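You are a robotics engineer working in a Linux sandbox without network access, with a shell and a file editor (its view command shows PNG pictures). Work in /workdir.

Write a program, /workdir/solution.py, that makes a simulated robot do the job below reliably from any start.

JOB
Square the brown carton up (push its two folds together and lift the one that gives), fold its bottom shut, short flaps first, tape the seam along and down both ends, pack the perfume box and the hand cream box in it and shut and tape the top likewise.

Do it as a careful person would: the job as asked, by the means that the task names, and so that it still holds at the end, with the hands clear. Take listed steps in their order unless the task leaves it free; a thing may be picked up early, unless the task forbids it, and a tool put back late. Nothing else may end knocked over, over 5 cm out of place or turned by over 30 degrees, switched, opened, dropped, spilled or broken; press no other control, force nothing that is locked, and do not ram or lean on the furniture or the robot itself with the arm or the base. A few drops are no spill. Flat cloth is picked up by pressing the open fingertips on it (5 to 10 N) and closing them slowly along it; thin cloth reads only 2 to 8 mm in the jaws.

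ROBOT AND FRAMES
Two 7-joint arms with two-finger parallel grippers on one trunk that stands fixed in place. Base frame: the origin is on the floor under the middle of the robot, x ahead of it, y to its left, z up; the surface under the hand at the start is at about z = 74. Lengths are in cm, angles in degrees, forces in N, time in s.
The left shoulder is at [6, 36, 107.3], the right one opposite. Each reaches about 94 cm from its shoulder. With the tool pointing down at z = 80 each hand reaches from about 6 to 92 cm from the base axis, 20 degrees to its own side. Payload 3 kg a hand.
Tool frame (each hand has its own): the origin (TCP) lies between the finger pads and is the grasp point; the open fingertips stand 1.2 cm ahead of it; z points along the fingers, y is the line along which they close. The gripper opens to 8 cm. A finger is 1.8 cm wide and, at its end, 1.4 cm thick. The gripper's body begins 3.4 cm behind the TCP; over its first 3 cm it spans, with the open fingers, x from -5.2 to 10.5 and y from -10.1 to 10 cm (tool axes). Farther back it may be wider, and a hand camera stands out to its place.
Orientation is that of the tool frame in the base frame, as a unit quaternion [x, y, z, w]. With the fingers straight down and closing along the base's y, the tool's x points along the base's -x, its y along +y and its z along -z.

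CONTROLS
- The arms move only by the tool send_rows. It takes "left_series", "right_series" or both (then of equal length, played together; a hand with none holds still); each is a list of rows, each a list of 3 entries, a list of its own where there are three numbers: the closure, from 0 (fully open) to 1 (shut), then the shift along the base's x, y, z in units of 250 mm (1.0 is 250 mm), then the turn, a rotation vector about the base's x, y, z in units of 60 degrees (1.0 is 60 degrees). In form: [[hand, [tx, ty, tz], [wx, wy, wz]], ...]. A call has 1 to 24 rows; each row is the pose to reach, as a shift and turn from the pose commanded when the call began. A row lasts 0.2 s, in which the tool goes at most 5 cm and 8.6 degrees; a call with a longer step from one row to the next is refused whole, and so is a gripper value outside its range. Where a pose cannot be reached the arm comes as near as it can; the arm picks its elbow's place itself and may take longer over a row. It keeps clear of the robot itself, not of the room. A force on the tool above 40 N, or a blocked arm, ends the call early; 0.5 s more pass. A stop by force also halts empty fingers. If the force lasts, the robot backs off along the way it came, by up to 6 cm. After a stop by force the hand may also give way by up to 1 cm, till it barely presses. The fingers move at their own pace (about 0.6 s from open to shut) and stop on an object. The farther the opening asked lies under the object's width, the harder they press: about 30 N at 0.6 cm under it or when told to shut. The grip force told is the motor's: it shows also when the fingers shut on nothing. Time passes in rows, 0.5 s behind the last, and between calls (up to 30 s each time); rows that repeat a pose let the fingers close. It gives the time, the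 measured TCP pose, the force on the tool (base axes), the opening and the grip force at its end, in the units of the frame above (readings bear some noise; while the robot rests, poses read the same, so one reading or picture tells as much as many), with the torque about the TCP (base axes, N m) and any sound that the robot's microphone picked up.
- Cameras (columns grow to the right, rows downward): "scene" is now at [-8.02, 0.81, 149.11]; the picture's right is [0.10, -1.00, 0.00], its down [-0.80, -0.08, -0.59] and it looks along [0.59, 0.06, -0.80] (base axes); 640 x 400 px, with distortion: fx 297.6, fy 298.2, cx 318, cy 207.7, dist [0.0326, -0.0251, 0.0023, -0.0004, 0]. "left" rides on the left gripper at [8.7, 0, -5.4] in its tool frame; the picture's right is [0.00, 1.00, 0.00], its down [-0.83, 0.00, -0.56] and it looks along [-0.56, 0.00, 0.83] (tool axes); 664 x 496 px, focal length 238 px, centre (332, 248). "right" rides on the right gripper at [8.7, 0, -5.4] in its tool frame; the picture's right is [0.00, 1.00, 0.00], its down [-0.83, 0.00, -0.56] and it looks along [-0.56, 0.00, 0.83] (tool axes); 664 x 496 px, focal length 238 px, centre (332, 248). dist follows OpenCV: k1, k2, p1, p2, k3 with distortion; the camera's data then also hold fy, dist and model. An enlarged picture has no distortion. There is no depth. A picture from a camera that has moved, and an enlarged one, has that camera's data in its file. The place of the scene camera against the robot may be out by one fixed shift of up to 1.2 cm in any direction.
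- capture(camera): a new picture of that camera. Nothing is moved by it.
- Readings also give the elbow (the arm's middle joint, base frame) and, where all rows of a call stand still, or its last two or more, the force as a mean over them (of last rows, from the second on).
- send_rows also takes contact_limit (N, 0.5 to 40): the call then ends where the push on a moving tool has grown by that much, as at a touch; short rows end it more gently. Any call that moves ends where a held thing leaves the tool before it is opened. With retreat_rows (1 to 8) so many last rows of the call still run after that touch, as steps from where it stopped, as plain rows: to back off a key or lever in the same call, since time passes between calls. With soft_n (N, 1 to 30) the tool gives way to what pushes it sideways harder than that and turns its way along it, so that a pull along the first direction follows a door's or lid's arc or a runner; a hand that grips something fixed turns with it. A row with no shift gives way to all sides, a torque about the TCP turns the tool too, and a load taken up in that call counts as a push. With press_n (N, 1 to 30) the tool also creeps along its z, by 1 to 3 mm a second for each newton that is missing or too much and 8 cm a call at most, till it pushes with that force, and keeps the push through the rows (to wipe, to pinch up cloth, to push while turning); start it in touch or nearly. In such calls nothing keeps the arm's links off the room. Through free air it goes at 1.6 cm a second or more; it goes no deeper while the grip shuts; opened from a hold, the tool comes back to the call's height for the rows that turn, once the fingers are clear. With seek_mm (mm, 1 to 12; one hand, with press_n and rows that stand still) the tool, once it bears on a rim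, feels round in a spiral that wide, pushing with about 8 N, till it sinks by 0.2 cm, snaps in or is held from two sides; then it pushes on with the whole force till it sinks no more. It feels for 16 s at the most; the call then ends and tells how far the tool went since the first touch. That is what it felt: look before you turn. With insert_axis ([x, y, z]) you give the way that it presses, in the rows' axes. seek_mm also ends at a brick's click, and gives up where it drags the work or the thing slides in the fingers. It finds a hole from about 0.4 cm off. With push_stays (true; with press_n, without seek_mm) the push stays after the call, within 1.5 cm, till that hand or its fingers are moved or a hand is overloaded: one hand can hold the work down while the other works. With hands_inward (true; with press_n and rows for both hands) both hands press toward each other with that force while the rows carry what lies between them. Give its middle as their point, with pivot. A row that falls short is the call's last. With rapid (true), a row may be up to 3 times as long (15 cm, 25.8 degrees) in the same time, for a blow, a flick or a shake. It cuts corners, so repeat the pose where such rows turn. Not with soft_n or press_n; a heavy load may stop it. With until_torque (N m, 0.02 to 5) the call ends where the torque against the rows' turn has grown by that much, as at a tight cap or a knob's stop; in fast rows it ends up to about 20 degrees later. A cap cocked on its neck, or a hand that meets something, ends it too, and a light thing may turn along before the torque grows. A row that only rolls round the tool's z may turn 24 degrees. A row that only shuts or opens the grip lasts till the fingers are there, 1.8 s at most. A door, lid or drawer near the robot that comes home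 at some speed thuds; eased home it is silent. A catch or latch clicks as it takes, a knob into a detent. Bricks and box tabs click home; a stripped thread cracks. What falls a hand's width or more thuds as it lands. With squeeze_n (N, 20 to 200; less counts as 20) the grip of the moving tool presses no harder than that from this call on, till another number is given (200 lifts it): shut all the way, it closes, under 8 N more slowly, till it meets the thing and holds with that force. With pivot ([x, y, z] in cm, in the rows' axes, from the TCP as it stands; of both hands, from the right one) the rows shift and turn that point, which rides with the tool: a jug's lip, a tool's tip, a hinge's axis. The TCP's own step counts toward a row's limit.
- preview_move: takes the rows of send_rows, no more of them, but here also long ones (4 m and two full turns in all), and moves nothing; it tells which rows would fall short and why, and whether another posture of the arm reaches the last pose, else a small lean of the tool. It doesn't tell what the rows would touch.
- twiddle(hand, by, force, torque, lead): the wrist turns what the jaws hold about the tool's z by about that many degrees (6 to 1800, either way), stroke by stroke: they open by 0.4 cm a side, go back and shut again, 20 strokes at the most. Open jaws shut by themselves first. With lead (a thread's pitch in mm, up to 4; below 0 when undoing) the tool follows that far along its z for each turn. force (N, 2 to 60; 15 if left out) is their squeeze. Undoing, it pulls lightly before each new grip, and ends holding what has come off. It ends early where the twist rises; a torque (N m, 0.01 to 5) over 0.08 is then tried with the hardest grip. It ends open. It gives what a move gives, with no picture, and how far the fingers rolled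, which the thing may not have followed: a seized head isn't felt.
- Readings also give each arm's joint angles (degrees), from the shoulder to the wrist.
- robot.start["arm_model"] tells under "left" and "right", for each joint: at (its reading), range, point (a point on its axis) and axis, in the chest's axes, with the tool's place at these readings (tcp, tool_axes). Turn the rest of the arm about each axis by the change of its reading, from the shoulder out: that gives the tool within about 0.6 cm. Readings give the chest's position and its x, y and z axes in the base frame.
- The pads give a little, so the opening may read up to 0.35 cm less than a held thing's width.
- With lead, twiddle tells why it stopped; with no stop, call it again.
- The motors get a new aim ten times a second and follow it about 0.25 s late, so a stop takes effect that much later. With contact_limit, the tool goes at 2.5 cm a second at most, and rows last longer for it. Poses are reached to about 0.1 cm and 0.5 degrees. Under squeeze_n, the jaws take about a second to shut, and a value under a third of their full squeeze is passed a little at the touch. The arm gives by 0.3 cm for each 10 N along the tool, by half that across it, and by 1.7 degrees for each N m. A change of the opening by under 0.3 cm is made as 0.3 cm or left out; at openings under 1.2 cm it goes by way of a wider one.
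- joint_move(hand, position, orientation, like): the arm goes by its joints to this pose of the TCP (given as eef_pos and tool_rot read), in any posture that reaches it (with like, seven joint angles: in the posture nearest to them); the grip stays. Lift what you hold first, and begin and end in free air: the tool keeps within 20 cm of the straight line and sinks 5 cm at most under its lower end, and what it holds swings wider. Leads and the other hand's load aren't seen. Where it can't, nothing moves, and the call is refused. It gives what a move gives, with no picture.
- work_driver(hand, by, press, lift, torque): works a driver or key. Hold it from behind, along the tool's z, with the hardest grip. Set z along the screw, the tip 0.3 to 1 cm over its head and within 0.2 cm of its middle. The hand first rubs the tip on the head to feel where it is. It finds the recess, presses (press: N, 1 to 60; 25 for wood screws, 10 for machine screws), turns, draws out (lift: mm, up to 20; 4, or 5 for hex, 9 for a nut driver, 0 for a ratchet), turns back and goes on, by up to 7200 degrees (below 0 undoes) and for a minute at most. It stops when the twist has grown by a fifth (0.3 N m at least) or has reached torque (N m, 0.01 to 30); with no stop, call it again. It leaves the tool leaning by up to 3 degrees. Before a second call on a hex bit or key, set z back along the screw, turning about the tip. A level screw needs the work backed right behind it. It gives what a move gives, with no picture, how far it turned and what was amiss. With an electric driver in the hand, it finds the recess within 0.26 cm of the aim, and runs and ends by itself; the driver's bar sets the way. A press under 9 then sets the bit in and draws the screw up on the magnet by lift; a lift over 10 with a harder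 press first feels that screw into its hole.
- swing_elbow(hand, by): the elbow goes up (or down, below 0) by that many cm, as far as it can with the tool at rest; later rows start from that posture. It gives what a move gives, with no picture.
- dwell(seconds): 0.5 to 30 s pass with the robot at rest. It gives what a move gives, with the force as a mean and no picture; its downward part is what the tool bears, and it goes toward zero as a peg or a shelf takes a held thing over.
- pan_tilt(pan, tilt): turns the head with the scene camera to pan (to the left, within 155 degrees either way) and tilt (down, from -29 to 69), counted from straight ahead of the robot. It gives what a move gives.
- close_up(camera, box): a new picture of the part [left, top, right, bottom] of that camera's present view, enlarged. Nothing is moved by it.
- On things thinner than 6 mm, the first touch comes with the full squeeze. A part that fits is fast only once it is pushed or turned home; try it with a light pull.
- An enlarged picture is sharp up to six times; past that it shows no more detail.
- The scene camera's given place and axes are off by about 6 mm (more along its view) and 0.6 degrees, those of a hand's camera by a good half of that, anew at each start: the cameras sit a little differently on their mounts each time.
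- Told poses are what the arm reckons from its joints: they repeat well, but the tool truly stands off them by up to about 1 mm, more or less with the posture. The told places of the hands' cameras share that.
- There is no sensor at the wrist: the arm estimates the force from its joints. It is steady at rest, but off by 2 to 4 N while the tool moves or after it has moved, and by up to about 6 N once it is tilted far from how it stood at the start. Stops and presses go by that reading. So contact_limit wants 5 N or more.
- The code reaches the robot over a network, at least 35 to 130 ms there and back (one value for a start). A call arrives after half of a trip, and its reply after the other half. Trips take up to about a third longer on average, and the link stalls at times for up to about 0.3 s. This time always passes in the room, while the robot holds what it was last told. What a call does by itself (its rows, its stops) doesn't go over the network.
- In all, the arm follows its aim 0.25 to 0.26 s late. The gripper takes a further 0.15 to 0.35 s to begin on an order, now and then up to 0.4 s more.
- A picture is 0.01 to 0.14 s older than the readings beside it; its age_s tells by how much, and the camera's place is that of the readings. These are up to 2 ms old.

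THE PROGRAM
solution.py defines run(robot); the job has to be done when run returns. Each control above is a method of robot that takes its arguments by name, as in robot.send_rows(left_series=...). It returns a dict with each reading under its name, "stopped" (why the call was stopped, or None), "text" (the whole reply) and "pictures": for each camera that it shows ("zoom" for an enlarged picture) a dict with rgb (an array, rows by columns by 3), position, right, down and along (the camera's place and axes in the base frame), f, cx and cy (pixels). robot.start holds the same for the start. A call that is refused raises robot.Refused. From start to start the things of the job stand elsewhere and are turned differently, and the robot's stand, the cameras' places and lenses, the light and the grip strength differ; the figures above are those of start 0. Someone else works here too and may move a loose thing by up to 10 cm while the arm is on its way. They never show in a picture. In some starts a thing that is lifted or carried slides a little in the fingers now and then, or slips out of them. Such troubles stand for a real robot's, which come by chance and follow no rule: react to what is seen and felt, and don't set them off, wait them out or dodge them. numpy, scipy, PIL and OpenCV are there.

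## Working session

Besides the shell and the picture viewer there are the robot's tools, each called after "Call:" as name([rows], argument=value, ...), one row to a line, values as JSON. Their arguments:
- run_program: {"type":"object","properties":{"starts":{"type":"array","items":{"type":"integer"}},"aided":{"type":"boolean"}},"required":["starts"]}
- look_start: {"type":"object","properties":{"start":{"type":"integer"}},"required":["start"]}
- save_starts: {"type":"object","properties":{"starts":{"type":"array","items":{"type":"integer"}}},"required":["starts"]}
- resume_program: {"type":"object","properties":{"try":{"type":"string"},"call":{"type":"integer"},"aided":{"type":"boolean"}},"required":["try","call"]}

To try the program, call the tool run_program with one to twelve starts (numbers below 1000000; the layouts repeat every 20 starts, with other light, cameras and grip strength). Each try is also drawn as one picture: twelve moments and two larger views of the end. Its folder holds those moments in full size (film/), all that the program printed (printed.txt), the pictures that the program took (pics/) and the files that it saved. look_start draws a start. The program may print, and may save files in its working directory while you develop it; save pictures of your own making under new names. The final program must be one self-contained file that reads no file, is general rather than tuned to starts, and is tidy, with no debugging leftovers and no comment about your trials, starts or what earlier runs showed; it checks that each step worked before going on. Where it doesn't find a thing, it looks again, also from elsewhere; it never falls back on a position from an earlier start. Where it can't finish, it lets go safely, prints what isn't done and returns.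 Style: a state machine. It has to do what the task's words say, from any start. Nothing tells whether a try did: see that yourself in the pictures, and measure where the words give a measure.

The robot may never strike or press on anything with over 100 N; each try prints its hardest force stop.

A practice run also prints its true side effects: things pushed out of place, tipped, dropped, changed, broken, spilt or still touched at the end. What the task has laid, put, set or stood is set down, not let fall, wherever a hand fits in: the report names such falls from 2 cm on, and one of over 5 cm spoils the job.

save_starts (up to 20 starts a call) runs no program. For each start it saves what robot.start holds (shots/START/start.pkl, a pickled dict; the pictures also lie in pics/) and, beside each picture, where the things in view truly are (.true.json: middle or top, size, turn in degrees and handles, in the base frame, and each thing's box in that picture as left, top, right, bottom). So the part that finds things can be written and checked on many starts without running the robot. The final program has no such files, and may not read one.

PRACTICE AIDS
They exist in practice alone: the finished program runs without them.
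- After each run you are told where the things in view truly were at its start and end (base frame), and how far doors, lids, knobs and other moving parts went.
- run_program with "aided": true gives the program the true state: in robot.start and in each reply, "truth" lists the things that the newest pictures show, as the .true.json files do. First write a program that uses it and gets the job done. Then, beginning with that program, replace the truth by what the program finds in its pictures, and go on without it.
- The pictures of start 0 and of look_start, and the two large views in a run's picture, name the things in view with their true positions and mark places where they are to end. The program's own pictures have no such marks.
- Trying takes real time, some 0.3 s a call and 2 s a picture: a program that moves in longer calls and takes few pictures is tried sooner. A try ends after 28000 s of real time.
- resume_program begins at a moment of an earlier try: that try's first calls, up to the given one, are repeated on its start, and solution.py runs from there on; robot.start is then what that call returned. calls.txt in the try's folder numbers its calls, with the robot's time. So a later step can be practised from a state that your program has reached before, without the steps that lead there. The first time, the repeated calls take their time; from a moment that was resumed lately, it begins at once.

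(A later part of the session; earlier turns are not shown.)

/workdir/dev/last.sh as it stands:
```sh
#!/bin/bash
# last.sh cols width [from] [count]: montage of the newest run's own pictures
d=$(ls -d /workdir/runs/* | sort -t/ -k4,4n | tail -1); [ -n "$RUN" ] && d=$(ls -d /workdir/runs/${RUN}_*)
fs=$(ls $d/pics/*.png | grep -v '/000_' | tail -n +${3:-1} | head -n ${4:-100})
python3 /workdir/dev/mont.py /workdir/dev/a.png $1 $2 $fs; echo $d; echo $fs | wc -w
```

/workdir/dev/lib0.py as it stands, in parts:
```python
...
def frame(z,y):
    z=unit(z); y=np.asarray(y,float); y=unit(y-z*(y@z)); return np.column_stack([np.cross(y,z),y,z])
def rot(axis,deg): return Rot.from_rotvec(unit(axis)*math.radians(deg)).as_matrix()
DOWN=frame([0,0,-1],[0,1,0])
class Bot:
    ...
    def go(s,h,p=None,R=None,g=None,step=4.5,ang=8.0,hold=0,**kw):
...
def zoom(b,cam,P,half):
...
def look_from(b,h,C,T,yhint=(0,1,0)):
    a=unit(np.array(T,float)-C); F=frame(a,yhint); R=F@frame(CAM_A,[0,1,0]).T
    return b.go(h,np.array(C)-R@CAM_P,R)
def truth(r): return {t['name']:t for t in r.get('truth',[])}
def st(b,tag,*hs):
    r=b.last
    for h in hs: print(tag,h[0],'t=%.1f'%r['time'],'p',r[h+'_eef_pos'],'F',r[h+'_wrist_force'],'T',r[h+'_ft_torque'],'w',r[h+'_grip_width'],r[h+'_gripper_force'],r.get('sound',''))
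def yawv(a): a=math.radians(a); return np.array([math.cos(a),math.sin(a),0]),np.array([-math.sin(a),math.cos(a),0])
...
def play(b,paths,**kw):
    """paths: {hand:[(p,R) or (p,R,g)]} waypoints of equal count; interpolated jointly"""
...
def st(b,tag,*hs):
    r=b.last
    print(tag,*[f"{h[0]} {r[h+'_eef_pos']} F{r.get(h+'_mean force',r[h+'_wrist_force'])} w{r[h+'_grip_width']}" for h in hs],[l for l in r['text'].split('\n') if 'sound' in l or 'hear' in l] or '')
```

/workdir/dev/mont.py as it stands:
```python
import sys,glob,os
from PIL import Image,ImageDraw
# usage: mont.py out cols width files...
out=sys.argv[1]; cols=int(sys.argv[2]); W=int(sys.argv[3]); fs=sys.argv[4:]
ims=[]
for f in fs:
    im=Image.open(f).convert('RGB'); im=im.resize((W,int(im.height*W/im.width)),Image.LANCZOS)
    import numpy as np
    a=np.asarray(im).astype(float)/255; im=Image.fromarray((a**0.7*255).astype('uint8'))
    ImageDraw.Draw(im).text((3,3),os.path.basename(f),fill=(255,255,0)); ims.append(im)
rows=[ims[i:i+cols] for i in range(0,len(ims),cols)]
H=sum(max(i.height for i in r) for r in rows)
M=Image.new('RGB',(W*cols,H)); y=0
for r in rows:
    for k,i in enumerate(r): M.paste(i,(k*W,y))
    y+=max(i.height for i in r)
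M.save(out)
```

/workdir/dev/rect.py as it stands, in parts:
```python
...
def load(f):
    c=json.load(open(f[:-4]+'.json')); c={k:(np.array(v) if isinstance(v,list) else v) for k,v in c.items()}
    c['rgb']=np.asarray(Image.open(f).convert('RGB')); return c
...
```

View /workdir/start0/pics/000_scene.png

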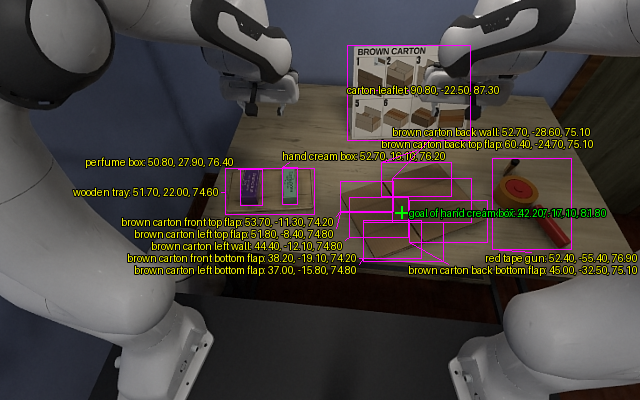

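```bash
cd /workdir; ls runs/014_start3 runs/014_start3/pics runs/013_start1/pics; cat runs/014_start3/printed.txt; python3 -c "
import json
print(json.dumps(json.load(open('shots/3/pics/000_scene.true.json')),indent=0)[:6000].replace('\n',' '))"
```

```text
runs/013_start1/pics:
000_left.json
000_left.png
000_right.json
000_right.png
000_scene.json
000_scene.png
010_zoom.json
010_zoom.png
014_zoom.json
014_zoom.png
016_zoom.json
016_zoom.png
019_zoom.json
019_zoom.png
021_zoom.json
021_zoom.png
024_zoom.json
024_zoom.png
026_zoom.json
026_zoom.png
028_zoom.json
028_zoom.png
031_zoom.json
031_zoom.png
033_zoom.json
033_zoom.png
035_zoom.json
035_zoom.png
038_zoom.json
038_zoom.png

runs/014_start3:
calls.txt
film
film.png
pics
printed.txt
solution.py

runs/014_start3/pics:
000_left.json
000_left.png
000_right.json
000_right.png
000_scene.json
000_scene.png
015_zoom.json
015_zoom.png
018_zoom.json
018_zoom.png
020_zoom.json
020_zoom.png
023_zoom.json
023_zoom.png
025_zoom.json
025_zoom.png
028_zoom.json
028_zoom.png
030_zoom.json
030_zoom.png
031_zoom.json
031_zoom.png
pin l [47.02, -11.07, 76.45] F[-4.86, 2.04, 8.45] w8.0 
free r [58.42, -25.99, 98.06] F[0.73, -0.18, -5.35] w2.2 
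z0 -0.056540233984378574
press r [58.4, -25.96, 96.44] F[0.82, 1.07, -1.32] w2.2 
53 r [56.42, -25.95, 96.48] F[0.69, 0.6, -1.94] w2.2 
[0.4, 0.12, 0.2]
50 r [53.42, -25.92, 96.48] F[2.2, 0.75, -0.33] w2.2 
[0.4, -0.02, 0.42]
lean r [64.85, -26.01, 90.34] F[1.7, -1.04, -0.21] w2.2 
on r [60.99, -26.12, 90.44] F[5.06, -1.11, 1.63] w2.18 
lean r [36.3, -25.95, 96.41] F[0.29, 1.27, -1.53] w2.2 
up r [34.36, -25.95, 99.54] F[0.79, 0.94, -4.17] w2.2 
['perfume box', 'hand cream box', 'red tape gun', 'wooden tray', 'carton leaflet']
{ "time_s": 0.0, "things": [ { "name": "brown carton", "centre": [ 45.5, -8.5, 74.2 ], "size": [ 22.0, 9.6, 0.4 ], "yaw": -90.0, "tilt": 0, "foot_top_z": [ 74.0, 74.3 ] }, { "name": "perfume box", "centre": [ 49.5, 28.8, 76.4 ], "size": [ 11.5, 5.0, 3.8 ], "yaw": -154.0, "tilt": 0, "foot_top_z": [ 74.5, 78.3 ], "box": [ 245, 174, 268, 209 ] }, { "name": "brown carton inside", "top": [ 41.2, -8.5, 81.8 ], "size": [ 20.8, 13.8 ], "yaw": -90.0 }, { "name": "hand cream box", "centre": [ 55.3, 18.2, 76.2 ], "size": [ 12.5, 4.2, 3.4 ], "yaw": -149.0, "tilt": 0, "foot_top_z": [ 74.5, 77.9 ], "box": [ 279, 164, 304, 200 ] }, { "name": "brown carton back top flap", "centre": [ 54.1, -23.5, 75.1 ], "handles": [ [ 57.1, -23.5, 75.1 ] ], "moves": "turns", "axis": [ 0.0, 1.0, 0.0 ], "pivot": [ 50.3, -23.5, 75.1 ], "now": 0.0, "shut_open": [ 90.0, 0.0 ], "box": [ 384, 187, 453, 212 ] }, { "name": "wooden tray", "centre": [ 52.4, 23.5, 74.6 ], "size": [ 27.0, 17.0, 1.2 ], "yaw": -61.0, "tilt": 0, "foot_top_z": [ 74.0, 75.2 ], "box": [ 230, 162, 321, 221 ] }, { "name": "brown carton back wall", "centre": [ 45.5, -23.5, 75.1 ], "moves": "turns", "axis": [ -1.0, 0.0, 0.0 ], "pivot": [ 45.5, -34.5, 74.9 ], "now": 178.0, "shut_open": [ 90.0, 0.0 ], "box": [ 382, 204,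 459, 239 ] }, { "name": "brown carton front top flap", "centre": [ 54.1, -8.5, 74.2 ], "handles": [ [ 57.1, -8.5, 74.2 ] ], "moves": "turns", "axis": [ 0.0, -1.0, 0.0 ], "pivot": [ 50.3, -8.5, 74.2 ], "now": 0.0, "shut_open": [ 90.0, 0.0 ], "box": [ 382, 189, 384, 204 ] }, { "name": "brown carton left top flap", "centre": [ 53.7, -5.0, 74.8 ], "handles": [ [ 56.7, -5.0, 74.8 ] ], "moves": "turns", "axis": [ 0.0, 1.0, -0.03 ], "pivot": [ 49.9, -5.0, 74.8 ], "now": 0.0, "shut_open": [ 90.0, 0.0 ], "box": [ 337, 184, 382, 205 ] }, { "name": "brown carton left wall", "centre": [ 45.5, -5.0, 74.8 ], "moves": "turns", "axis": [ -1.0, 0.0, 0.0 ], "pivot": [ 45.5, -12.5, 74.9 ], "now": 2.0, "shut_open": [ 90.0, 0.0 ], "box": [ 334, 202, 383, 229 ] }, { "name": "carton leaflet", "centre": [ 85.5, -16.0, 87.3 ], "size": [ 42.0, 19.3, 26.5 ], "yaw": -90.0, "tilt": 0, "foot_top_z": [ 74.0, 100.5 ], "box": [ 336, 59, 459, 159 ] }, { "name": "brown carton back bottom flap", "centre": [ 36.8, -23.5, 75.1 ], "handles": [ [ 33.8, -27.1, 75.1 ] ], "moves": "turns", "axis": [ 0.0, -1.0, 0.0 ], "pivot": [ 40.6, -23.5, 75.1 ], "now": 0.0, "shut_open": [ 90.0, 0.0 ], "box": [ 384, 230, 462, 262 ] }, { "name": "brown carton front bottom flap", "centre": [ 36.8, -8.5, 74.2 ], "handles": [ [ 33.8, -4.9, 74.2 ] ], "moves": "turns", "axis": [ 0.0, 1.0, 0.0 ], "pivot": [ 40.6, -8.5, 74.2 ], "now": 0.0, "shut_open": [ 90.0, 0.0 ], "box": [ 332, 231, 406, 257 ] }, { "name": "brown carton left bottom flap", "centre": [ 37.2, -5.0, 74.8 ], "handles": [ [ 34.2, -7.4, 74.9 ] ], "moves": "turns", "axis": [ 0.0, -1.0, 0.03 ], "pivot": [ 41.0, -5.0, 74.8 ], "now": 0.0, "shut_open": [ 90.0, 0.0 ], "box": [ 332, 224, 382, 251 ] }, { "name": "red tape gun", "centre": [ 47.6, -47.0, 76.9 ], "size": [ 30.7, 12.5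, 5.8 ], "yaw": 0.0, "tilt": 0, "foot_top_z": [ 74.0, 79.8 ], "handles": [ [ 38.2, -48.7, 76.9 ] ], "box": [ 473, 178, 528, 270 ] } ] }
```

```bash
cd /workdir; ls dev runs/*/ | head -150; RUN=014 dev/last.sh 3 600
```

```text
dev:
a.png
b.png
kin.py
last.sh
lib0.py
m0.png
m1.png
mont.py
rect.py
survey.py

runs/002_start1/:
pics

runs/003_start0/:
calls.txt
film
film.png
pics
printed.txt
solution.py

runs/004_start3/:
calls.txt
film
film.png
pics
printed.txt
solution.py

runs/005_start9/:
calls.txt
film
film.png
pics
printed.txt
solution.py

runs/006_start3/:
calls.txt
film
film.png
pics
printed.txt
solution.py

runs/007_start3/:
calls.txt
film
film.png
pics
printed.txt
solution.py

runs/008_start3/:
calls.txt
film
film.png
pics
printed.txt
solution.py

runs/009_start3/:
calls.txt
film
film.png
pics
printed.txt
solution.py

runs/010_start3/:
calls.txt
film
film.png
pics
printed.txt
solution.py

runs/011_start3/:
calls.txt
film
film.png
pics
printed.txt
solution.py

runs/012_start3/:
calls.txt
film
film.png
pics
printed.txt
solution.py

runs/013_start1/:
calls.txt
film
film.png
pics
printed.txt
solution.py

runs/014_start3/:
calls.txt
film
film.png
pics
printed.txt
solution.py
/workdir/runs/014_start3
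8
```

View /workdir/dev/a.png

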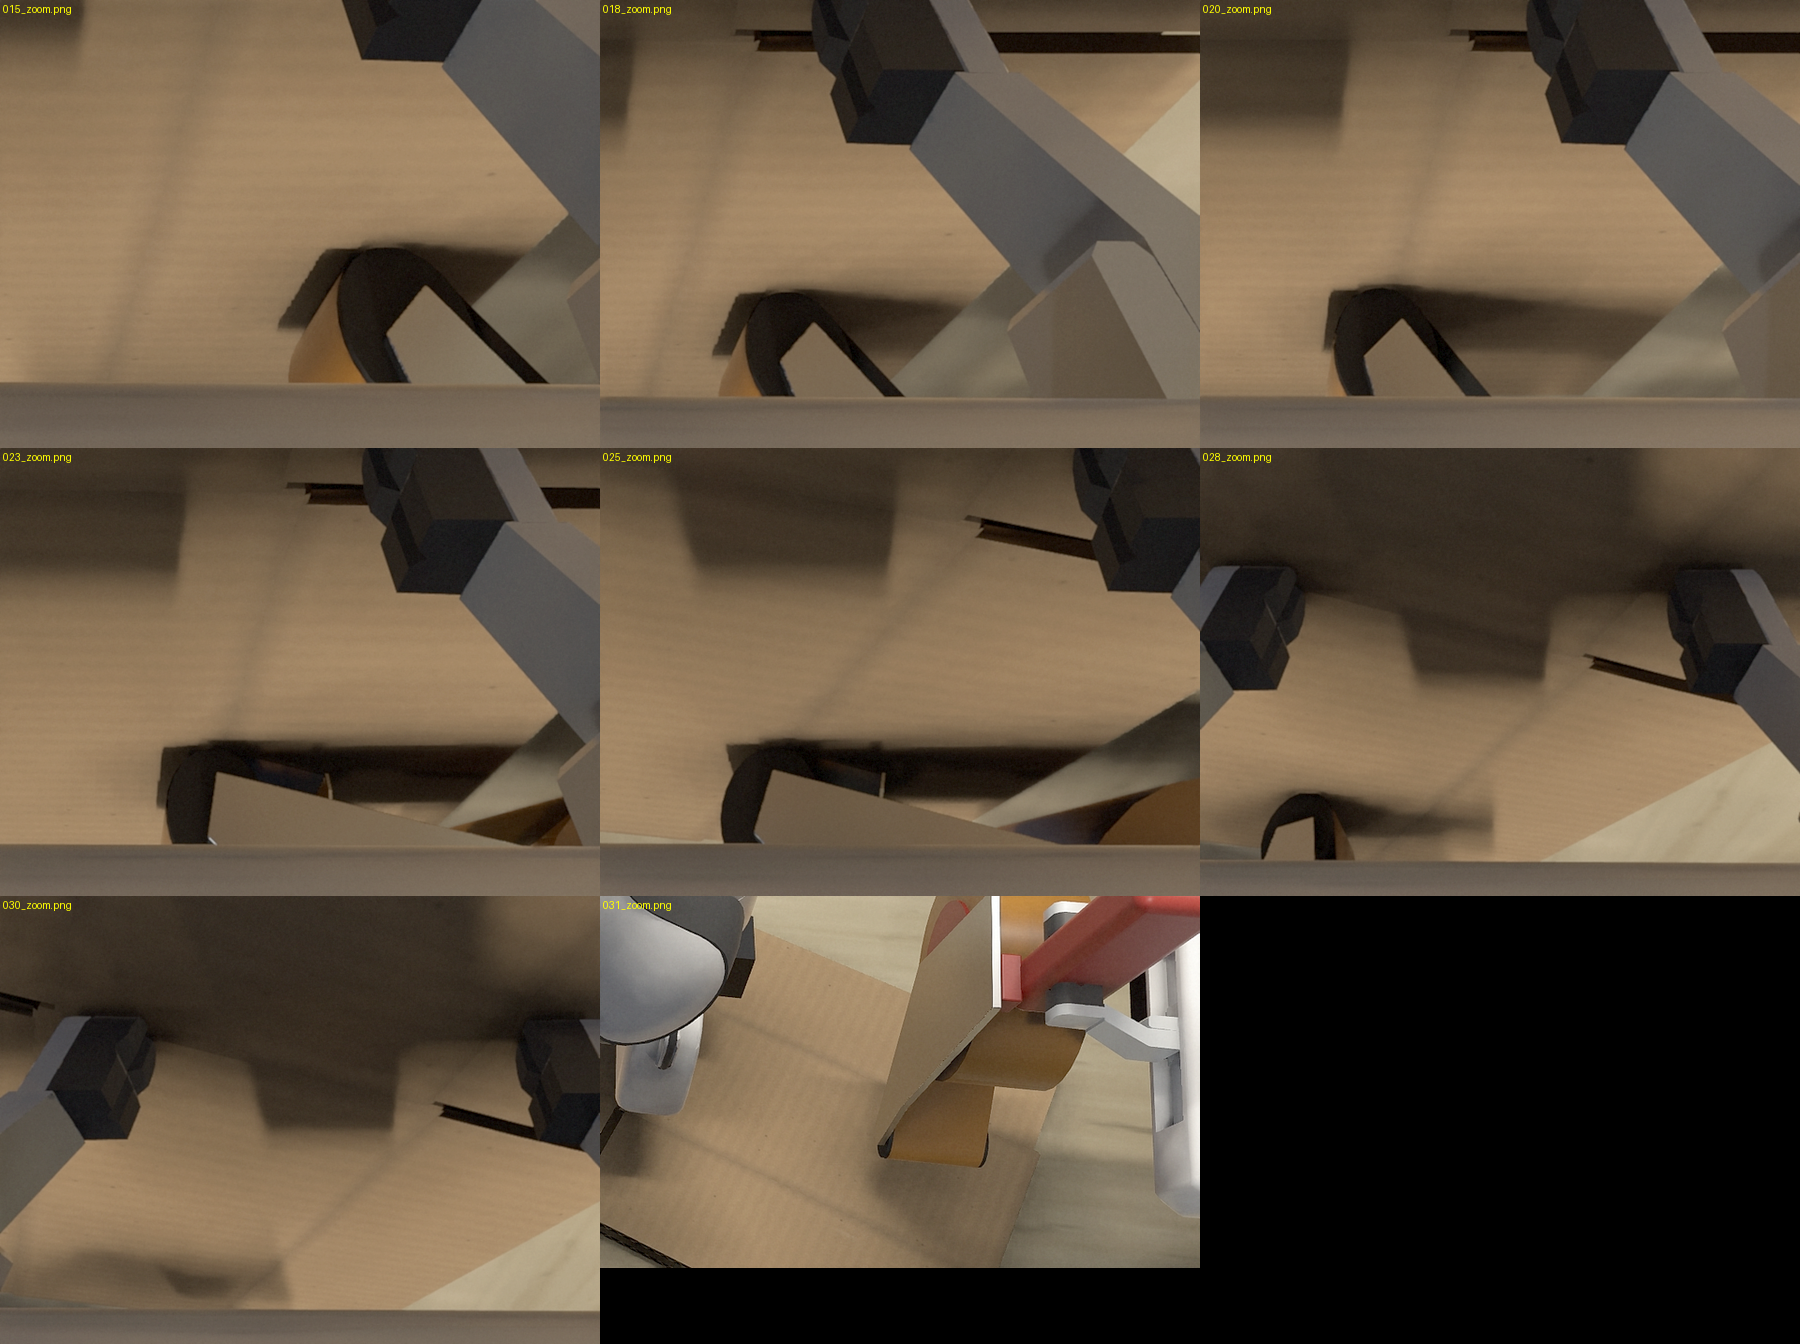

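```bash
cd /workdir; RUN=003 dev/last.sh 3 640; cp dev/a.png dev/b.png; RUN=004 dev/last.sh 3 640; cat runs/003_start0/printed.txt | head -30
```

```text
/workdir/runs/003_start0
9
/workdir/runs/004_start3
9
time: 1.8
left_eef_pos: [60.92, 22.93, 97.77]
left_tool_rot: [0.001, 1.0, 0.0, -0.001]
left_wrist_force: [1.2, -0.2, 0.4]
left_ft_torque: [0.0, 0.2, 0.02]
left_grip_width: 8.0
left_gripper_force: 0.0
left_joint angles: [8.6, 9.1, 4.9, 121.5, -1.1, 49.5, 14.1]
left_elbow: [18.91, 33.29, 137.19]
right_eef_pos: [44.93, -45.05, 104.94]
right_tool_rot: [-0.001, 1.0, 0.001, 0.002]
right_wrist_force: [-0.9, -1.3, 0.6]
right_ft_torque: [0.07, -0.02, -0.21]
right_grip_width: 8.0
right_gripper_force: 0.1
right_joint angles: [-5.5, -24.8, -7.3, 147.4, -3.5, 57.1, -10.3]
right_elbow: [0.11, -36.5, 139.4]
right joints allow a turn about the tool's z of: [180.0, -240.0]
chest position: [0.01, 0.01, 107.31]
chest axes: [[1.0, -0.0001, -0.0001], [0.0001, 1.0, -0.0001], [0.0001, 0.0001, 1.0]]
head pan, tilt: [5.5, 53.6]
[] ['stopped', 'text', 'time', 'left_eef_pos', 'left_tool_rot', 'left_wrist_force', 'left_ft_torque', 'left_grip_width', 'left_gripper_force', 'left_joint angles', 'left_elbow', 'right_eef_pos', 'right_tool_rot', 'right_wrist_force', 'right_ft_torque', 'right_grip_width', 'right_gripper_force', 'right_joint angles', 'right_elbow', "right joints allow a turn about the tool's z of", 'chest position', 'chest axes', 'head pan, tilt', 'truth', 'pictures']
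3.48 times; it has an f, cx and cy of its own
taken
taken
```

View /workdir/dev/b.png

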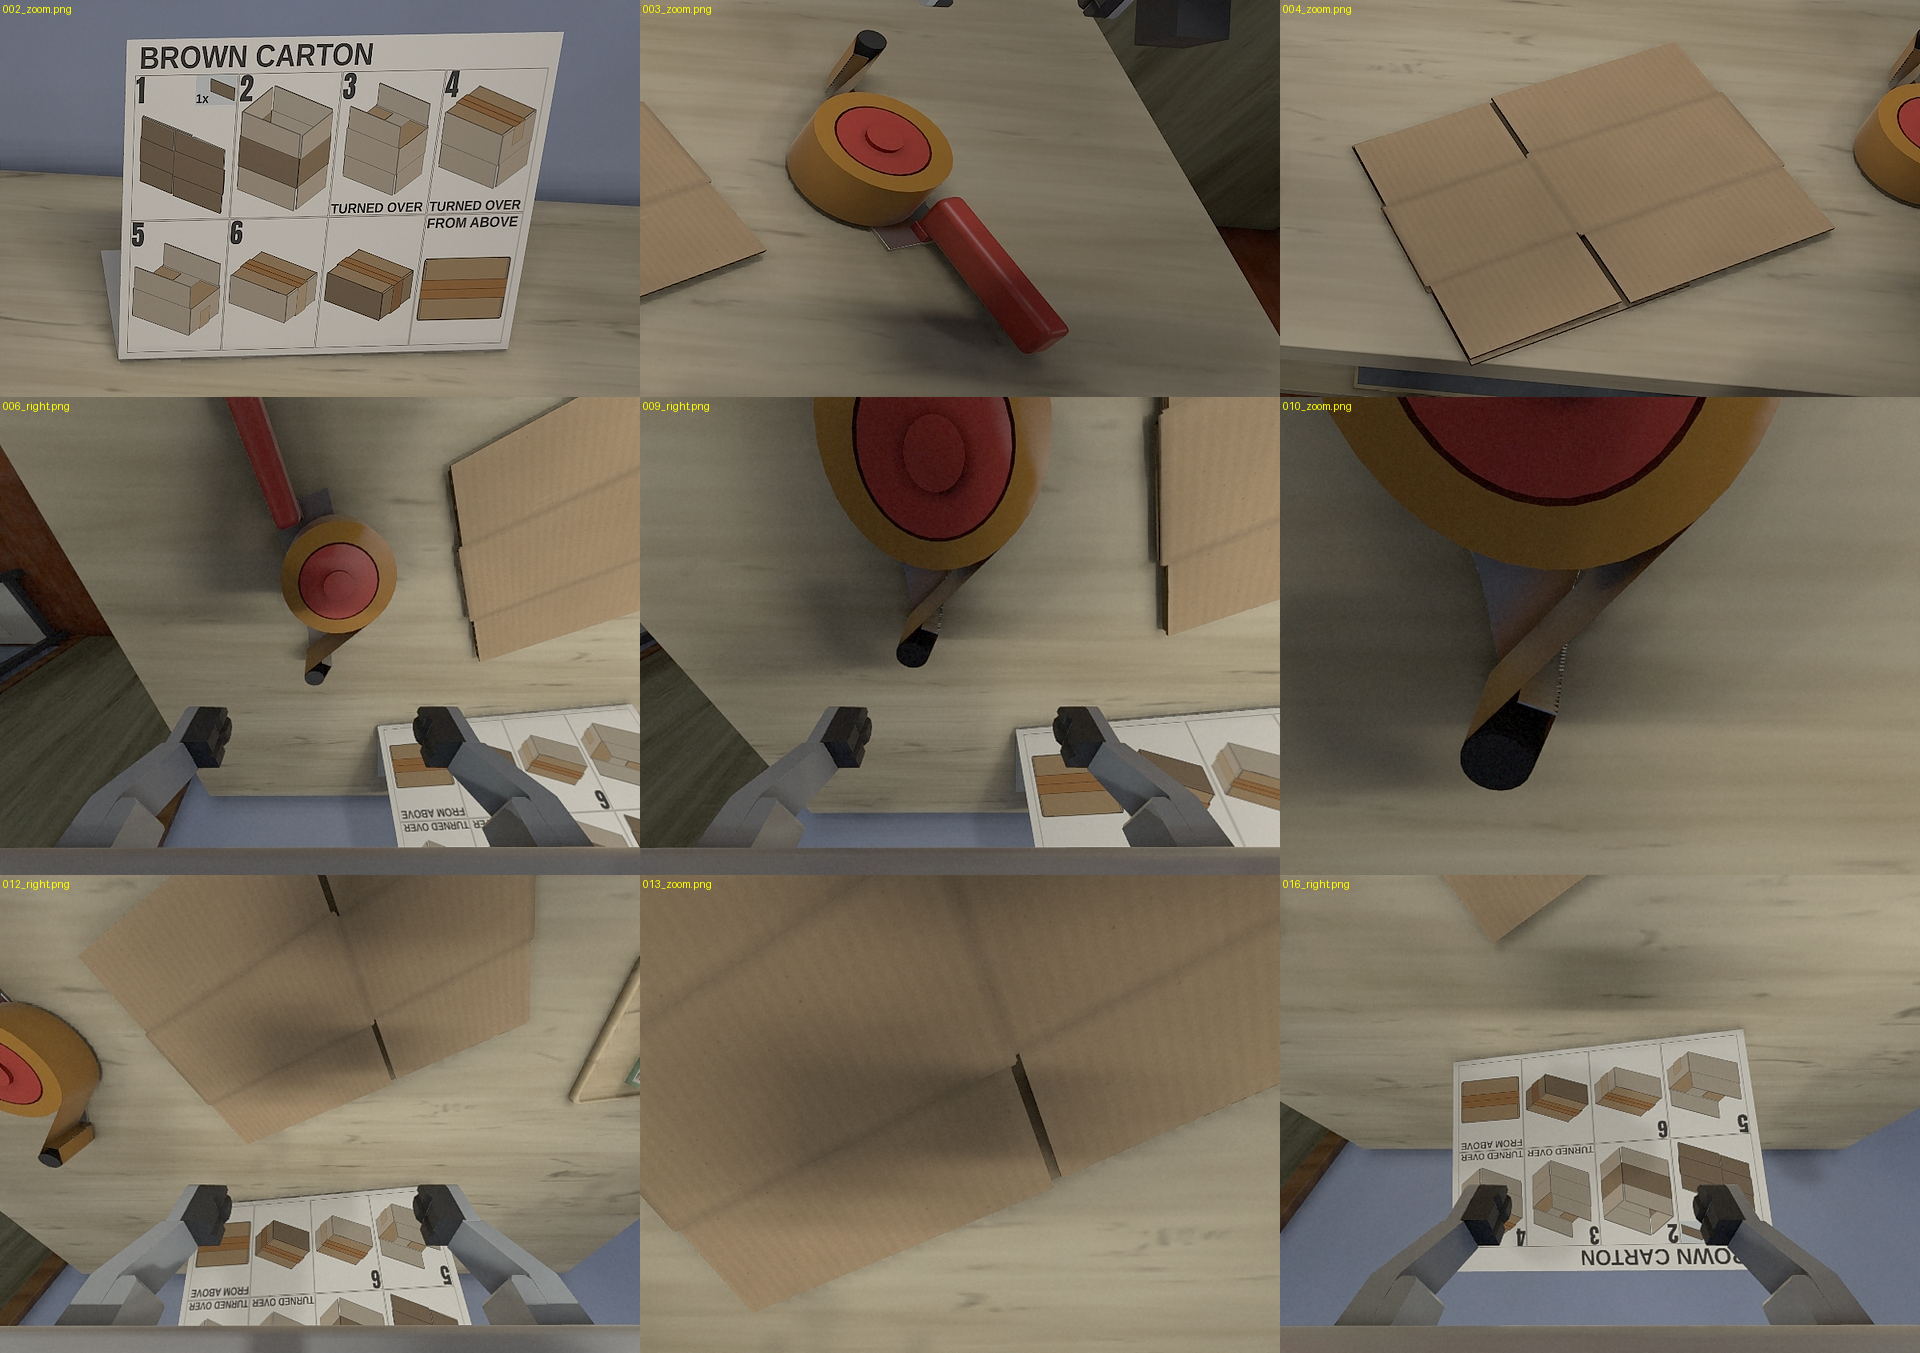

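```bash
cd /workdir; cat dev/lib0.py > solution.py; cat >> solution.py <<'E'
def run(robot):
    b=Bot(robot); T=truth(robot.start); g=T['red tape gun']; c=np.array(g['centre']); u,v=yawv(g['yaw'])
    G=lambda x,y,z: c+u*x+v*y+Z*z
    R=frame(-Z,v)
    play(b,{'right':[(G(-6,-1.6,12),R),(G(-6,-1.6,0),R)]}); b.go('right',g=1,hold=5)
    ROL=np.array([-20.15,-3.45,0]); X=np.array([1.,0,0]); Y=np.array([0,1.,0])
    b.go('right',G(-6,-1.6,10),step=2); b.go('right',[50,-40,102],rot(X,90)@DOWN)
    W=frame(Y,X); y0=-42
    b.go('left',[50,-5,95],frame(-Z,X))
    look_from(b,'left',[52,-10,92],[52,y0,76],yhint=X)
    def P(x,z,n): Q=rot(Y,n)@W; return (np.array([x,y0,75.2+z])-Q@ROL,Q)
    x=64; n0=0
    b.go('right',*P(x,6,0)); b.go('right',*P(x,1.5,0),hold=3); st(b,'free','right')
    b.go('right',*P(x,-2,0),contact_limit=6); z0=(b.cmd['right'][0]+b.cmd['right'][1]@ROL)[2]-75.2; print('z0',z0)
    for n,dz in((0,0.5),(-40,0.5),(20,0.3),(30,0.3),(38,0.3),(20,0.3),(0,0.3)):
        play(b,{'right':[P(x,z0-dz,n0+(n-n0)*k) for k in np.linspace(0,1,12)[1:]]},hold=3); st(b,'lean %d'%n,'right'); n0=n
        x-=3.5
        b.go('right',*P(x,z0-dz,n),step=0.4,hold=2); st(b,'  on','right'); zoom(b,'left',[x+4,y0,76],10)
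    b.go('right',*P(x-2,4,0),step=0.5,hold=2); st(b,'up','right'); zoom(b,'left',[x+6,y0,76],15); zoom(b,'scene',[52,y0,76],20)
E
```

```text
(no output)
```

Call:
run_program(starts=[3], aided=true)

```text
start 3: the program ran to its end; ended at 68 s after 33 calls; force stops 0; side effects: parcel gun is still touched; picture: runs/015_start3/film.png
truly, at the start (base frame, cm): brown carton middle [45.5, -8.5, 74.2], turned -90.0 degrees; perfume box middle [49.5, 28.8, 76.4], turned -154.0 degrees; brown carton inside top [41.2, -8.5, 81.8], turned -90.0 degrees; hand cream box middle [55.3, 18.2, 76.2], turned -149.0 degrees; brown carton back top flap middle [54.1, -23.5, 75.1], turned to 0.0 degrees (shut 90.0, open 0.0); wooden tray middle [52.4, 23.5, 74.6], turned -61.0 degrees; brown carton back wall middle [45.5, -23.5, 75.1], turned to 178.0 degrees (shut 90.0, open 0.0); brown carton front top flap middle [54.1, -8.5, 74.2], turned to 0.0 degrees (shut 90.0, open 0.0); brown carton left top flap middle [53.7, -5.0, 74.8], turned to 0.0 degrees (shut 90.0, open 0.0); brown carton left wall middle [45.5, -5.0, 74.8], turned to 2.0 degrees (shut 90.0, open 0.0); carton leaflet middle [85.5, -16.0, 87.3], turned -90.0 degrees; brown carton back bottom flap middle [36.8, -23.5, 75.1], turned to 0.0 degrees (shut 90.0, open 0.0); brown carton front bottom flap middle [36.8, -8.5, 74.2], turned to 0.0 degrees (shut 90.0, open 0.0); brown carton left bottom flap middle [37.2, -5.0, 74.8], turned to 0.0 degrees (shut 90.0, open 0.0); red tape gun middle [47.6, -47.0, 76.9], turned 0.0 degrees
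truly, at the end (base frame, cm): brown carton middle [45.5, -8.5, 74.2], turned -90.0 degrees; perfume box middle [49.5, 28.8, 76.4], turned -154.0 degrees; brown carton inside top [41.2, -8.5, 81.8], turned -90.0 degrees; hand cream box middle [55.3, 18.2, 76.2], turned -149.0 degrees; red tape gun middle [42.5, -42.1, 93.4], turned -164.0 degrees; brown carton back top flap middle [54.1, -23.5, 75.1], turned to 0.0 degrees (shut 90.0, open 0.0); brown carton back wall middle [45.5, -23.5, 75.1], turned to 178.0 degrees (shut 90.0, open 0.0); brown carton front top flap middle [54.1, -8.5, 74.2], turned to 0.0 degrees (shut 90.0, open 0.0); brown carton back bottom flap middle [36.8, -23.5, 75.1], turned to 0.0 degrees (shut 90.0, open 0.0); brown carton left top flap middle [53.7, -5.0, 74.8], turned to 0.0 degrees (shut 90.0, open 0.0); brown carton left wall middle [45.5, -5.0, 74.8], turned to 2.0 degrees (shut 90.0, open 0.0); brown carton right bottom flap middle [37.2, -27.0, 74.4], turned to -0.0 degrees (shut 90.0, open 0.0); brown carton front bottom flap middle [36.8, -8.5, 74.2], turned to 0.0 degrees (shut 90.0, open 0.0); brown carton left bottom flap middle [37.2, -5.0, 74.8], turned to 0.0 degrees (shut 90.0, open 0.0); carton leaflet middle [85.5, -16.0, 87.3], turned -90.0 degrees
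truly, parts that move: brown carton back top flap turns from 90 (shut) to 0 (open) degrees: 0 at the start, 0 to 0 on the way, 0 at the end; brown carton back wall turns from 90 (shut) to 0 (open) degrees: 178 at the start, 178 to 178 on the way, 178 at the end; brown carton front top flap turns from 90 (shut) to 0 (open) degrees: 0 at the start, 0 to 0 on the way, 0 at the end; brown carton left top flap turns from 90 (shut) to 0 (open) degrees: 0 at the start, 0 to 0 on the way, 0 at the end; brown carton left wall turns from 90 (shut) to 0 (open) degrees: 2 at the start, 2 to 2 on the way, 2 at the end; brown carton back bottom flap turns from 90 (shut) to 0 (open) degrees: 0 at the start, 0 to 0 on the way, 0 at the end; brown carton front bottom flap turns from 90 (shut) to 0 (open) degrees: 0 at the start, 0 to 0 on the way, 0 at the end; brown carton left bottom flap turns from 90 (shut) to 0 (open) degrees: 0 at the start, 0 to 0 on the way, 0 at the end
free r [67.46, -42.0, 96.78] F[0.53, 0.04, -5.76] w2.2 
z0 -0.046859686280626534
lean 0 r [67.49, -42.01, 95.29] F[0.24, 0.11, 6.79] w2.2 
  on r [64.02, -41.99, 95.33] F[2.16, 1.76, 5.76] w2.2 
lean -40 r [50.23, -42.0, 92.53] F[1.97, 0.5, 2.55] w2.2 
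  on r [46.68, -42.01, 92.52] F[1.28, 0.42, 3.02] w2.2 
lean 20 r [67.06, -42.01, 92.71] F[0.03, -0.63, 1.89] w2.2 
  on r [63.66, -41.96, 92.73] F[1.83, 0.18, 3.91] w2.21 
lean 30 r [66.59, -42.01, 90.67] F[1.01, 0.72, 2.32] w2.21 
  on r [63.11, -41.99, 90.72] F[3.19, 0.87, 3.31] w2.2 
lean 38 r [65.12, -41.97, 88.72] F[1.74, 0.59, 2.75] w2.21 
  on r [61.64, -41.98, 88.74] F[2.85, 1.99, 2.76] w2.2 
lean 20 r [56.6, -41.96, 92.67] F[0.5, 0.42, 0.04] w2.21 
  on r [53.11, -41.99, 92.71] F[2.15, -0.49, -0.24] w2.21 
lean 0 r [46.37, -41.97, 95.2] F[-0.17, 1.11, 6.13] w2.21 
  on r [42.92, -41.98, 95.24] F[2.39, 0.56, 6.92] w2.21 
up r [40.88, -42.01, 99.38] F[0.45, 1.04, -6.27] w2.21
```

```bash
cd /workdir; dev/last.sh 3 600
```

```text
/workdir/runs/015_start3
9
```

View /workdir/dev/a.png

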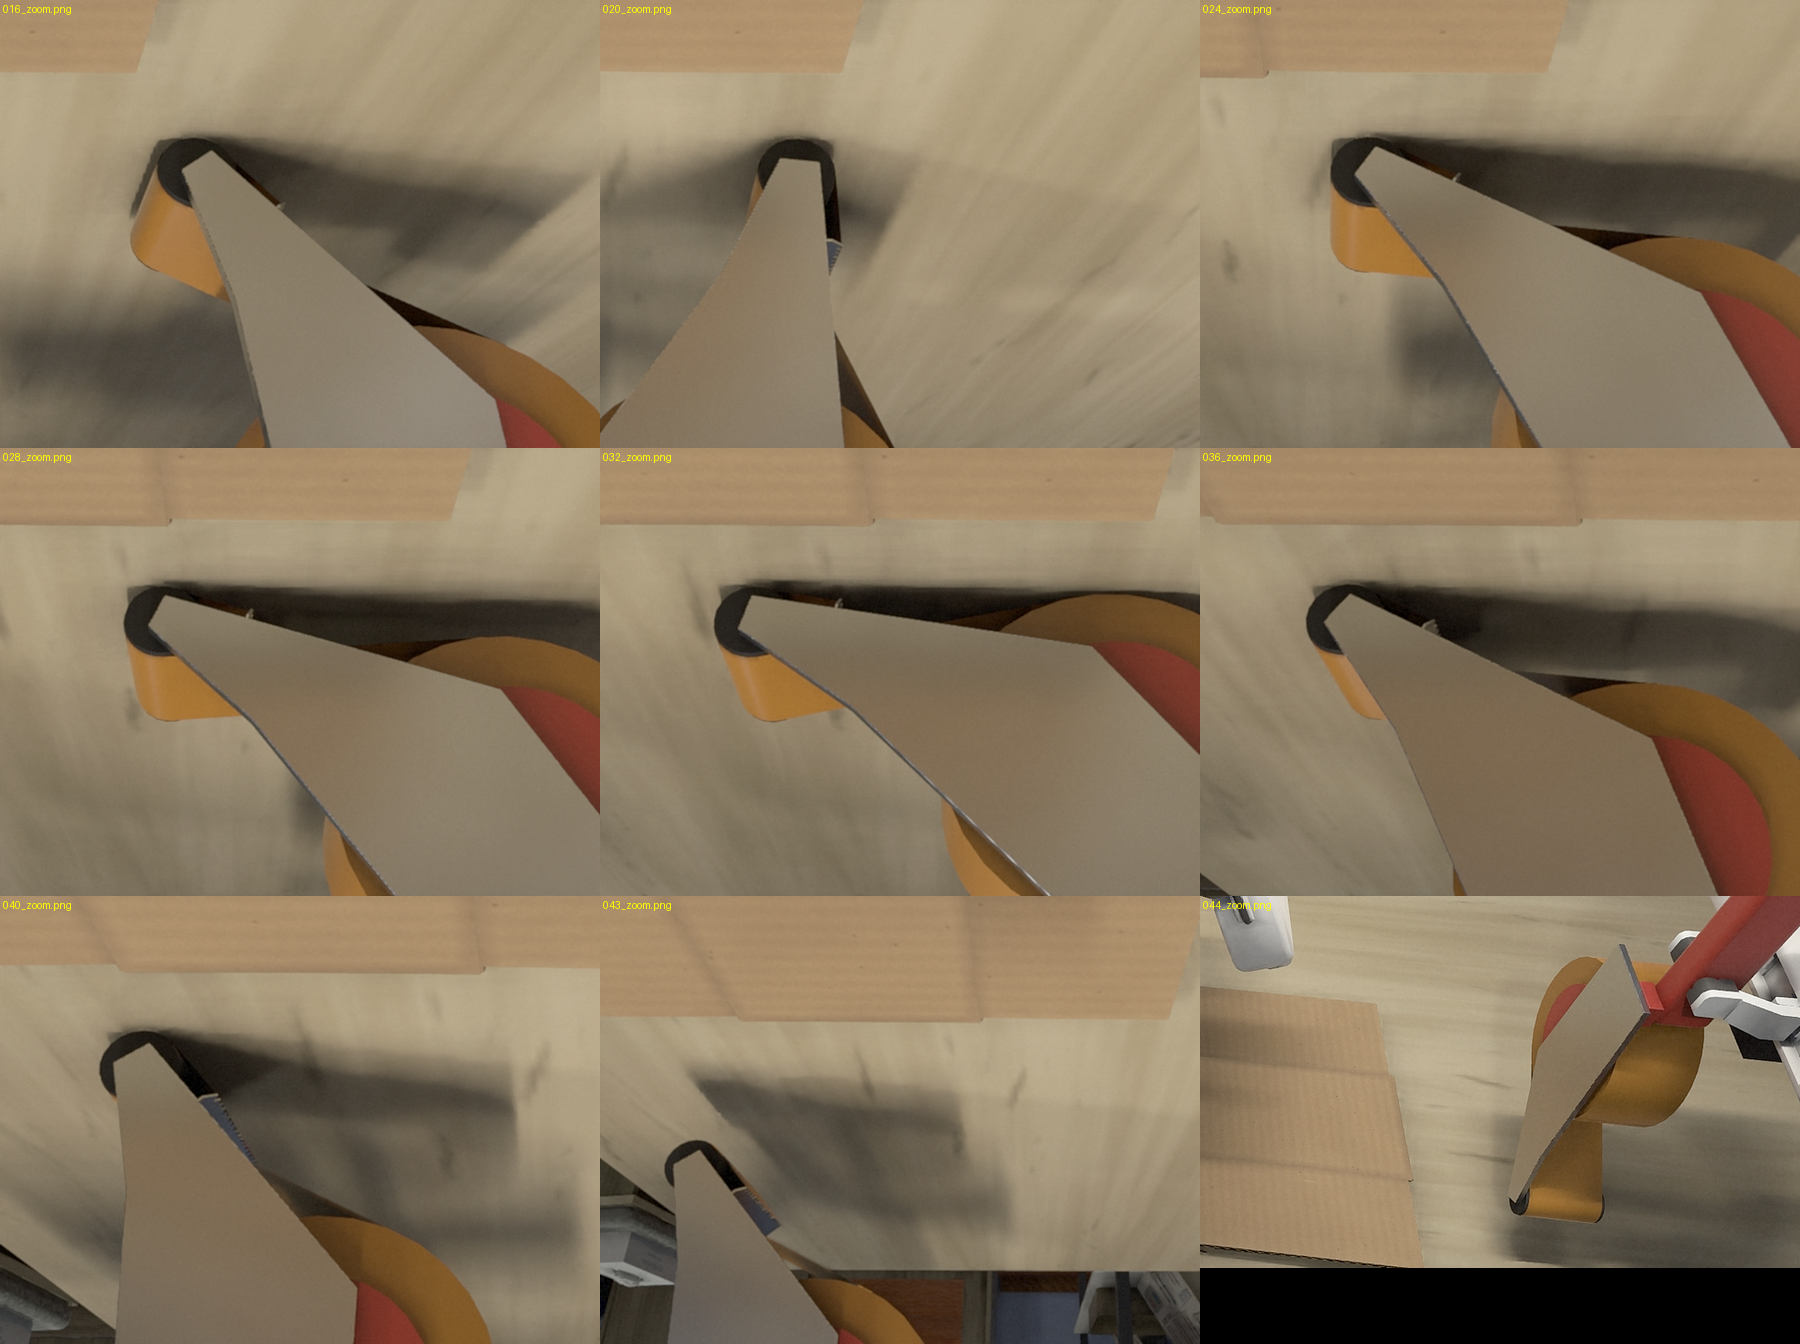

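```bash
cd /workdir; cat dev/lib0.py > solution.py; cat >> solution.py <<'E'
def run(robot):
    b=Bot(robot); T=truth(robot.start); g=T['red tape gun']; c=np.array(g['centre']); u,v=yawv(g['yaw'])
    G=lambda x,y,z: c+u*x+v*y+Z*z
    R=frame(-Z,v)
    play(b,{'right':[(G(-6,-1.6,12),R),(G(-6,-1.6,0),R)]}); b.go('right',g=1,hold=5)
    ROL=np.array([-20.15,-3.45,0]); X=np.array([1.,0,0]); Y=np.array([0,1.,0])
    b.go('right',G(-6,-1.6,10),step=2); b.go('right',[50,-35,102],rot(X,90)@DOWN)
    W=frame(Y,X); y0=-24
    RL=frame(-Z,X)
    play(b,{'left':[([47,-13,85],RL),([47,-13,76.6],RL)]}); b.go('left',[47,-13,75],contact_limit=8); b.go('left',b.cmd['left'][0]-Z*0.7,hold=2); st(b,'pin','left')
    def P(x,z,n): Q=rot(Y,n)@W; return (np.array([x,y0,76.45+z])-Q@ROL,Q)
    x=56; n0=0
    b.go('right',*P(x,6,0)); b.go('right',*P(x,1.5,0),hold=3); st(b,'free','right')
    b.go('right',*P(x,-2,0),contact_limit=6); z0=(b.cmd['right'][0]+b.cmd['right'][1]@ROL)[2]-76.45; print('z0',z0)
    for n,dz in((0,0.5),(20,0.4),(30,0.4),(38,0.4),(38,0.4),(10,0.4)):
        play(b,{'right':[P(x,z0-dz,n0+(n-n0)*k) for k in np.linspace(0,1,12)[1:]]},hold=3); st(b,'lean %d'%n,'right'); n0=n
        x-=3
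        b.go('right',*P(x,z0-dz,n),step=0.4,hold=2); st(b,'  on','right'); zoom(b,'scene',[x+4,y0,76],10)
    b.go('right',*P(x,2,10),step=0.5,hold=2); st(b,'up','right'); zoom(b,'left',[x+6,y0,76],15); zoom(b,'scene',[48,y0,76],20)
    b.go('left',[47,-5,95]); look_from(b,'left',[48,0,95],[48,y0,76],yhint=X); zoom(b,'left',[48,y0,76],15); print([k for k in b.truth if 'brown' not in k])
E
```

```text
(no output)
```

Call:
run_program(starts=[3], aided=true)

```text
start 3: the program ran to its end; ended at 64 s after 34 calls; force stops 0; side effects: parcel gun is still touched; picture: runs/016_start3/film.png
truly, at the start (base frame, cm): brown carton middle [45.5, -8.5, 74.2], turned -90.0 degrees; perfume box middle [49.5, 28.8, 76.4], turned -154.0 degrees; brown carton inside top [41.2, -8.5, 81.8], turned -90.0 degrees; hand cream box middle [55.3, 18.2, 76.2], turned -149.0 degrees; brown carton back top flap middle [54.1, -23.5, 75.1], turned to 0.0 degrees (shut 90.0, open 0.0); wooden tray middle [52.4, 23.5, 74.6], turned -61.0 degrees; brown carton back wall middle [45.5, -23.5, 75.1], turned to 178.0 degrees (shut 90.0, open 0.0); brown carton front top flap middle [54.1, -8.5, 74.2], turned to 0.0 degrees (shut 90.0, open 0.0); brown carton left top flap middle [53.7, -5.0, 74.8], turned to 0.0 degrees (shut 90.0, open 0.0); brown carton left wall middle [45.5, -5.0, 74.8], turned to 2.0 degrees (shut 90.0, open 0.0); carton leaflet middle [85.5, -16.0, 87.3], turned -90.0 degrees; brown carton back bottom flap middle [36.8, -23.5, 75.1], turned to 0.0 degrees (shut 90.0, open 0.0); brown carton front bottom flap middle [36.8, -8.5, 74.2], turned to 0.0 degrees (shut 90.0, open 0.0); brown carton left bottom flap middle [37.2, -5.0, 74.8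], turned to 0.0 degrees (shut 90.0, open 0.0); red tape gun middle [47.6, -47.0, 76.9], turned 0.0 degrees
truly, at the end (base frame, cm): brown carton middle [47.7, -7.3, 74.2], turned -120.0 degrees; perfume box middle [49.5, 28.8, 76.4], turned -154.0 degrees; brown carton inside top [44.1, -5.1, 81.8], turned -120.0 degrees; hand cream box middle [55.3, 18.2, 76.2], turned -149.0 degrees; red tape gun middle [45.6, -24.0, 91.5], turned 177.0 degrees; brown carton left wall middle [49.5, -4.3, 74.8], turned to 2.0 degrees (shut 90.0, open 0.0); brown carton left top flap middle [56.6, -8.4, 74.8], turned to 0.4 degrees (shut 90.0, open 0.0); brown carton front top flap middle [55.2, -11.7, 74.2], turned to 0.0 degrees (shut 90.0, open 0.0); brown carton left bottom flap middle [42.4, -0.1, 74.8], turned to 0.0 degrees (shut 90.0, open 0.0); brown carton front bottom flap middle [40.3, -2.9, 74.2], turned to 0.0 degrees (shut 90.0, open 0.0); brown carton back wall middle [40.1, -20.2, 75.1], turned to 178.0 degrees (shut 90.0, open 0.0); brown carton back top flap middle [47.6, -24.6, 75.1], turned to 0.4 degrees (shut 90.0, open 0.0); brown carton back bottom flap middle [32.7, -15.8, 75.1], turned to 0.0 degrees (shut 90.0, open 0.0); carton leaflet middle [85.5, -16.0, 87.3], turned -90.0 degrees; wooden tray middle [52.4, 23.5, 74.6], turned -61.0 degrees
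truly, parts that move: brown carton back top flap turns from 90 (shut) to 0 (open) degrees: 0 at the start, 0 to 0.5 on the way, 0.4 at the end; brown carton back wall turns from 90 (shut) to 0 (open) degrees: 178 at the start, 178 to 178 on the way, 178 at the end; brown carton front top flap turns from 90 (shut) to 0 (open) degrees: 0 at the start, -0.1 to 0 on the way, 0 at the end; brown carton left top flap turns from 90 (shut) to 0 (open) degrees: 0 at the start, 0 to 0.5 on the way, 0.4 at the end; brown carton left wall turns from 90 (shut) to 0 (open) degrees: 2 at the start, 2 to 2 on the way, 2 at the end; brown carton back bottom flap turns from 90 (shut) to 0 (open) degrees: 0 at the start, 0 to 0 on the way, 0 at the end; brown carton front bottom flap turns from 90 (shut) to 0 (open) degrees: 0 at the start, 0 to 0 on the way, 0 at the end; brown carton left bottom flap turns from 90 (shut) to 0 (open) degrees: 0 at the start, 0 to 0 on the way, 0 at the end
pin l [47.05, -13.06, 76.48] F[-6.97, 4.37, 16.41] w8.0 
free r [59.47, -23.99, 98.07] F[0.73, -0.37, -5.41] w2.2 
z0 -0.05600548396709826
lean 0 r [59.51, -24.01, 96.41] F[1.02, -0.08, 7.14] w2.2 
  on r [56.56, -23.93, 96.44] F[1.7, 1.43, 7.24] w2.2 
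lean 20 r [63.13, -23.92, 93.97] F[2.15, 0.61, 4.6] w2.2 
  on r [60.21, -23.96, 94.02] F[2.7, 1.76, 3.7] w2.2 
lean 30 r [63.13, -23.94, 91.99] F[2.17, 0.91, 2.36] w2.18 
  on r [60.33, -23.94, 92.1] F[7.69, 0.28, 7.45] w2.18 
lean 38 r [62.31, -23.97, 90.07] F[5.38, 1.4, 4.66] w2.2 
  on r [59.25, -23.95, 89.94] F[2.35, 1.45, 0.82] w2.2 
lean 38 r [59.25, -23.95, 89.93] F[2.36, 1.47, 0.69] w2.2 
  on r [56.14, -23.96, 89.91] F[2.5, 2.47, 1.46] w2.2 
lean 10 r [47.85, -23.91, 95.32] F[0.79, 0.17, 1.69] w2.21 
  on r [44.84, -23.95, 95.3] F[1.91, -0.04, 0.67] w2.21 
up r [44.93, -23.98, 97.65] F[1.6, 1.16, -5.0] w2.2 
['perfume box', 'hand cream box', 'red tape gun', 'carton leaflet', 'wooden tray']
```

```bash
cd /workdir; dev/last.sh 3 600
```

```text
/workdir/runs/016_start3
9
```

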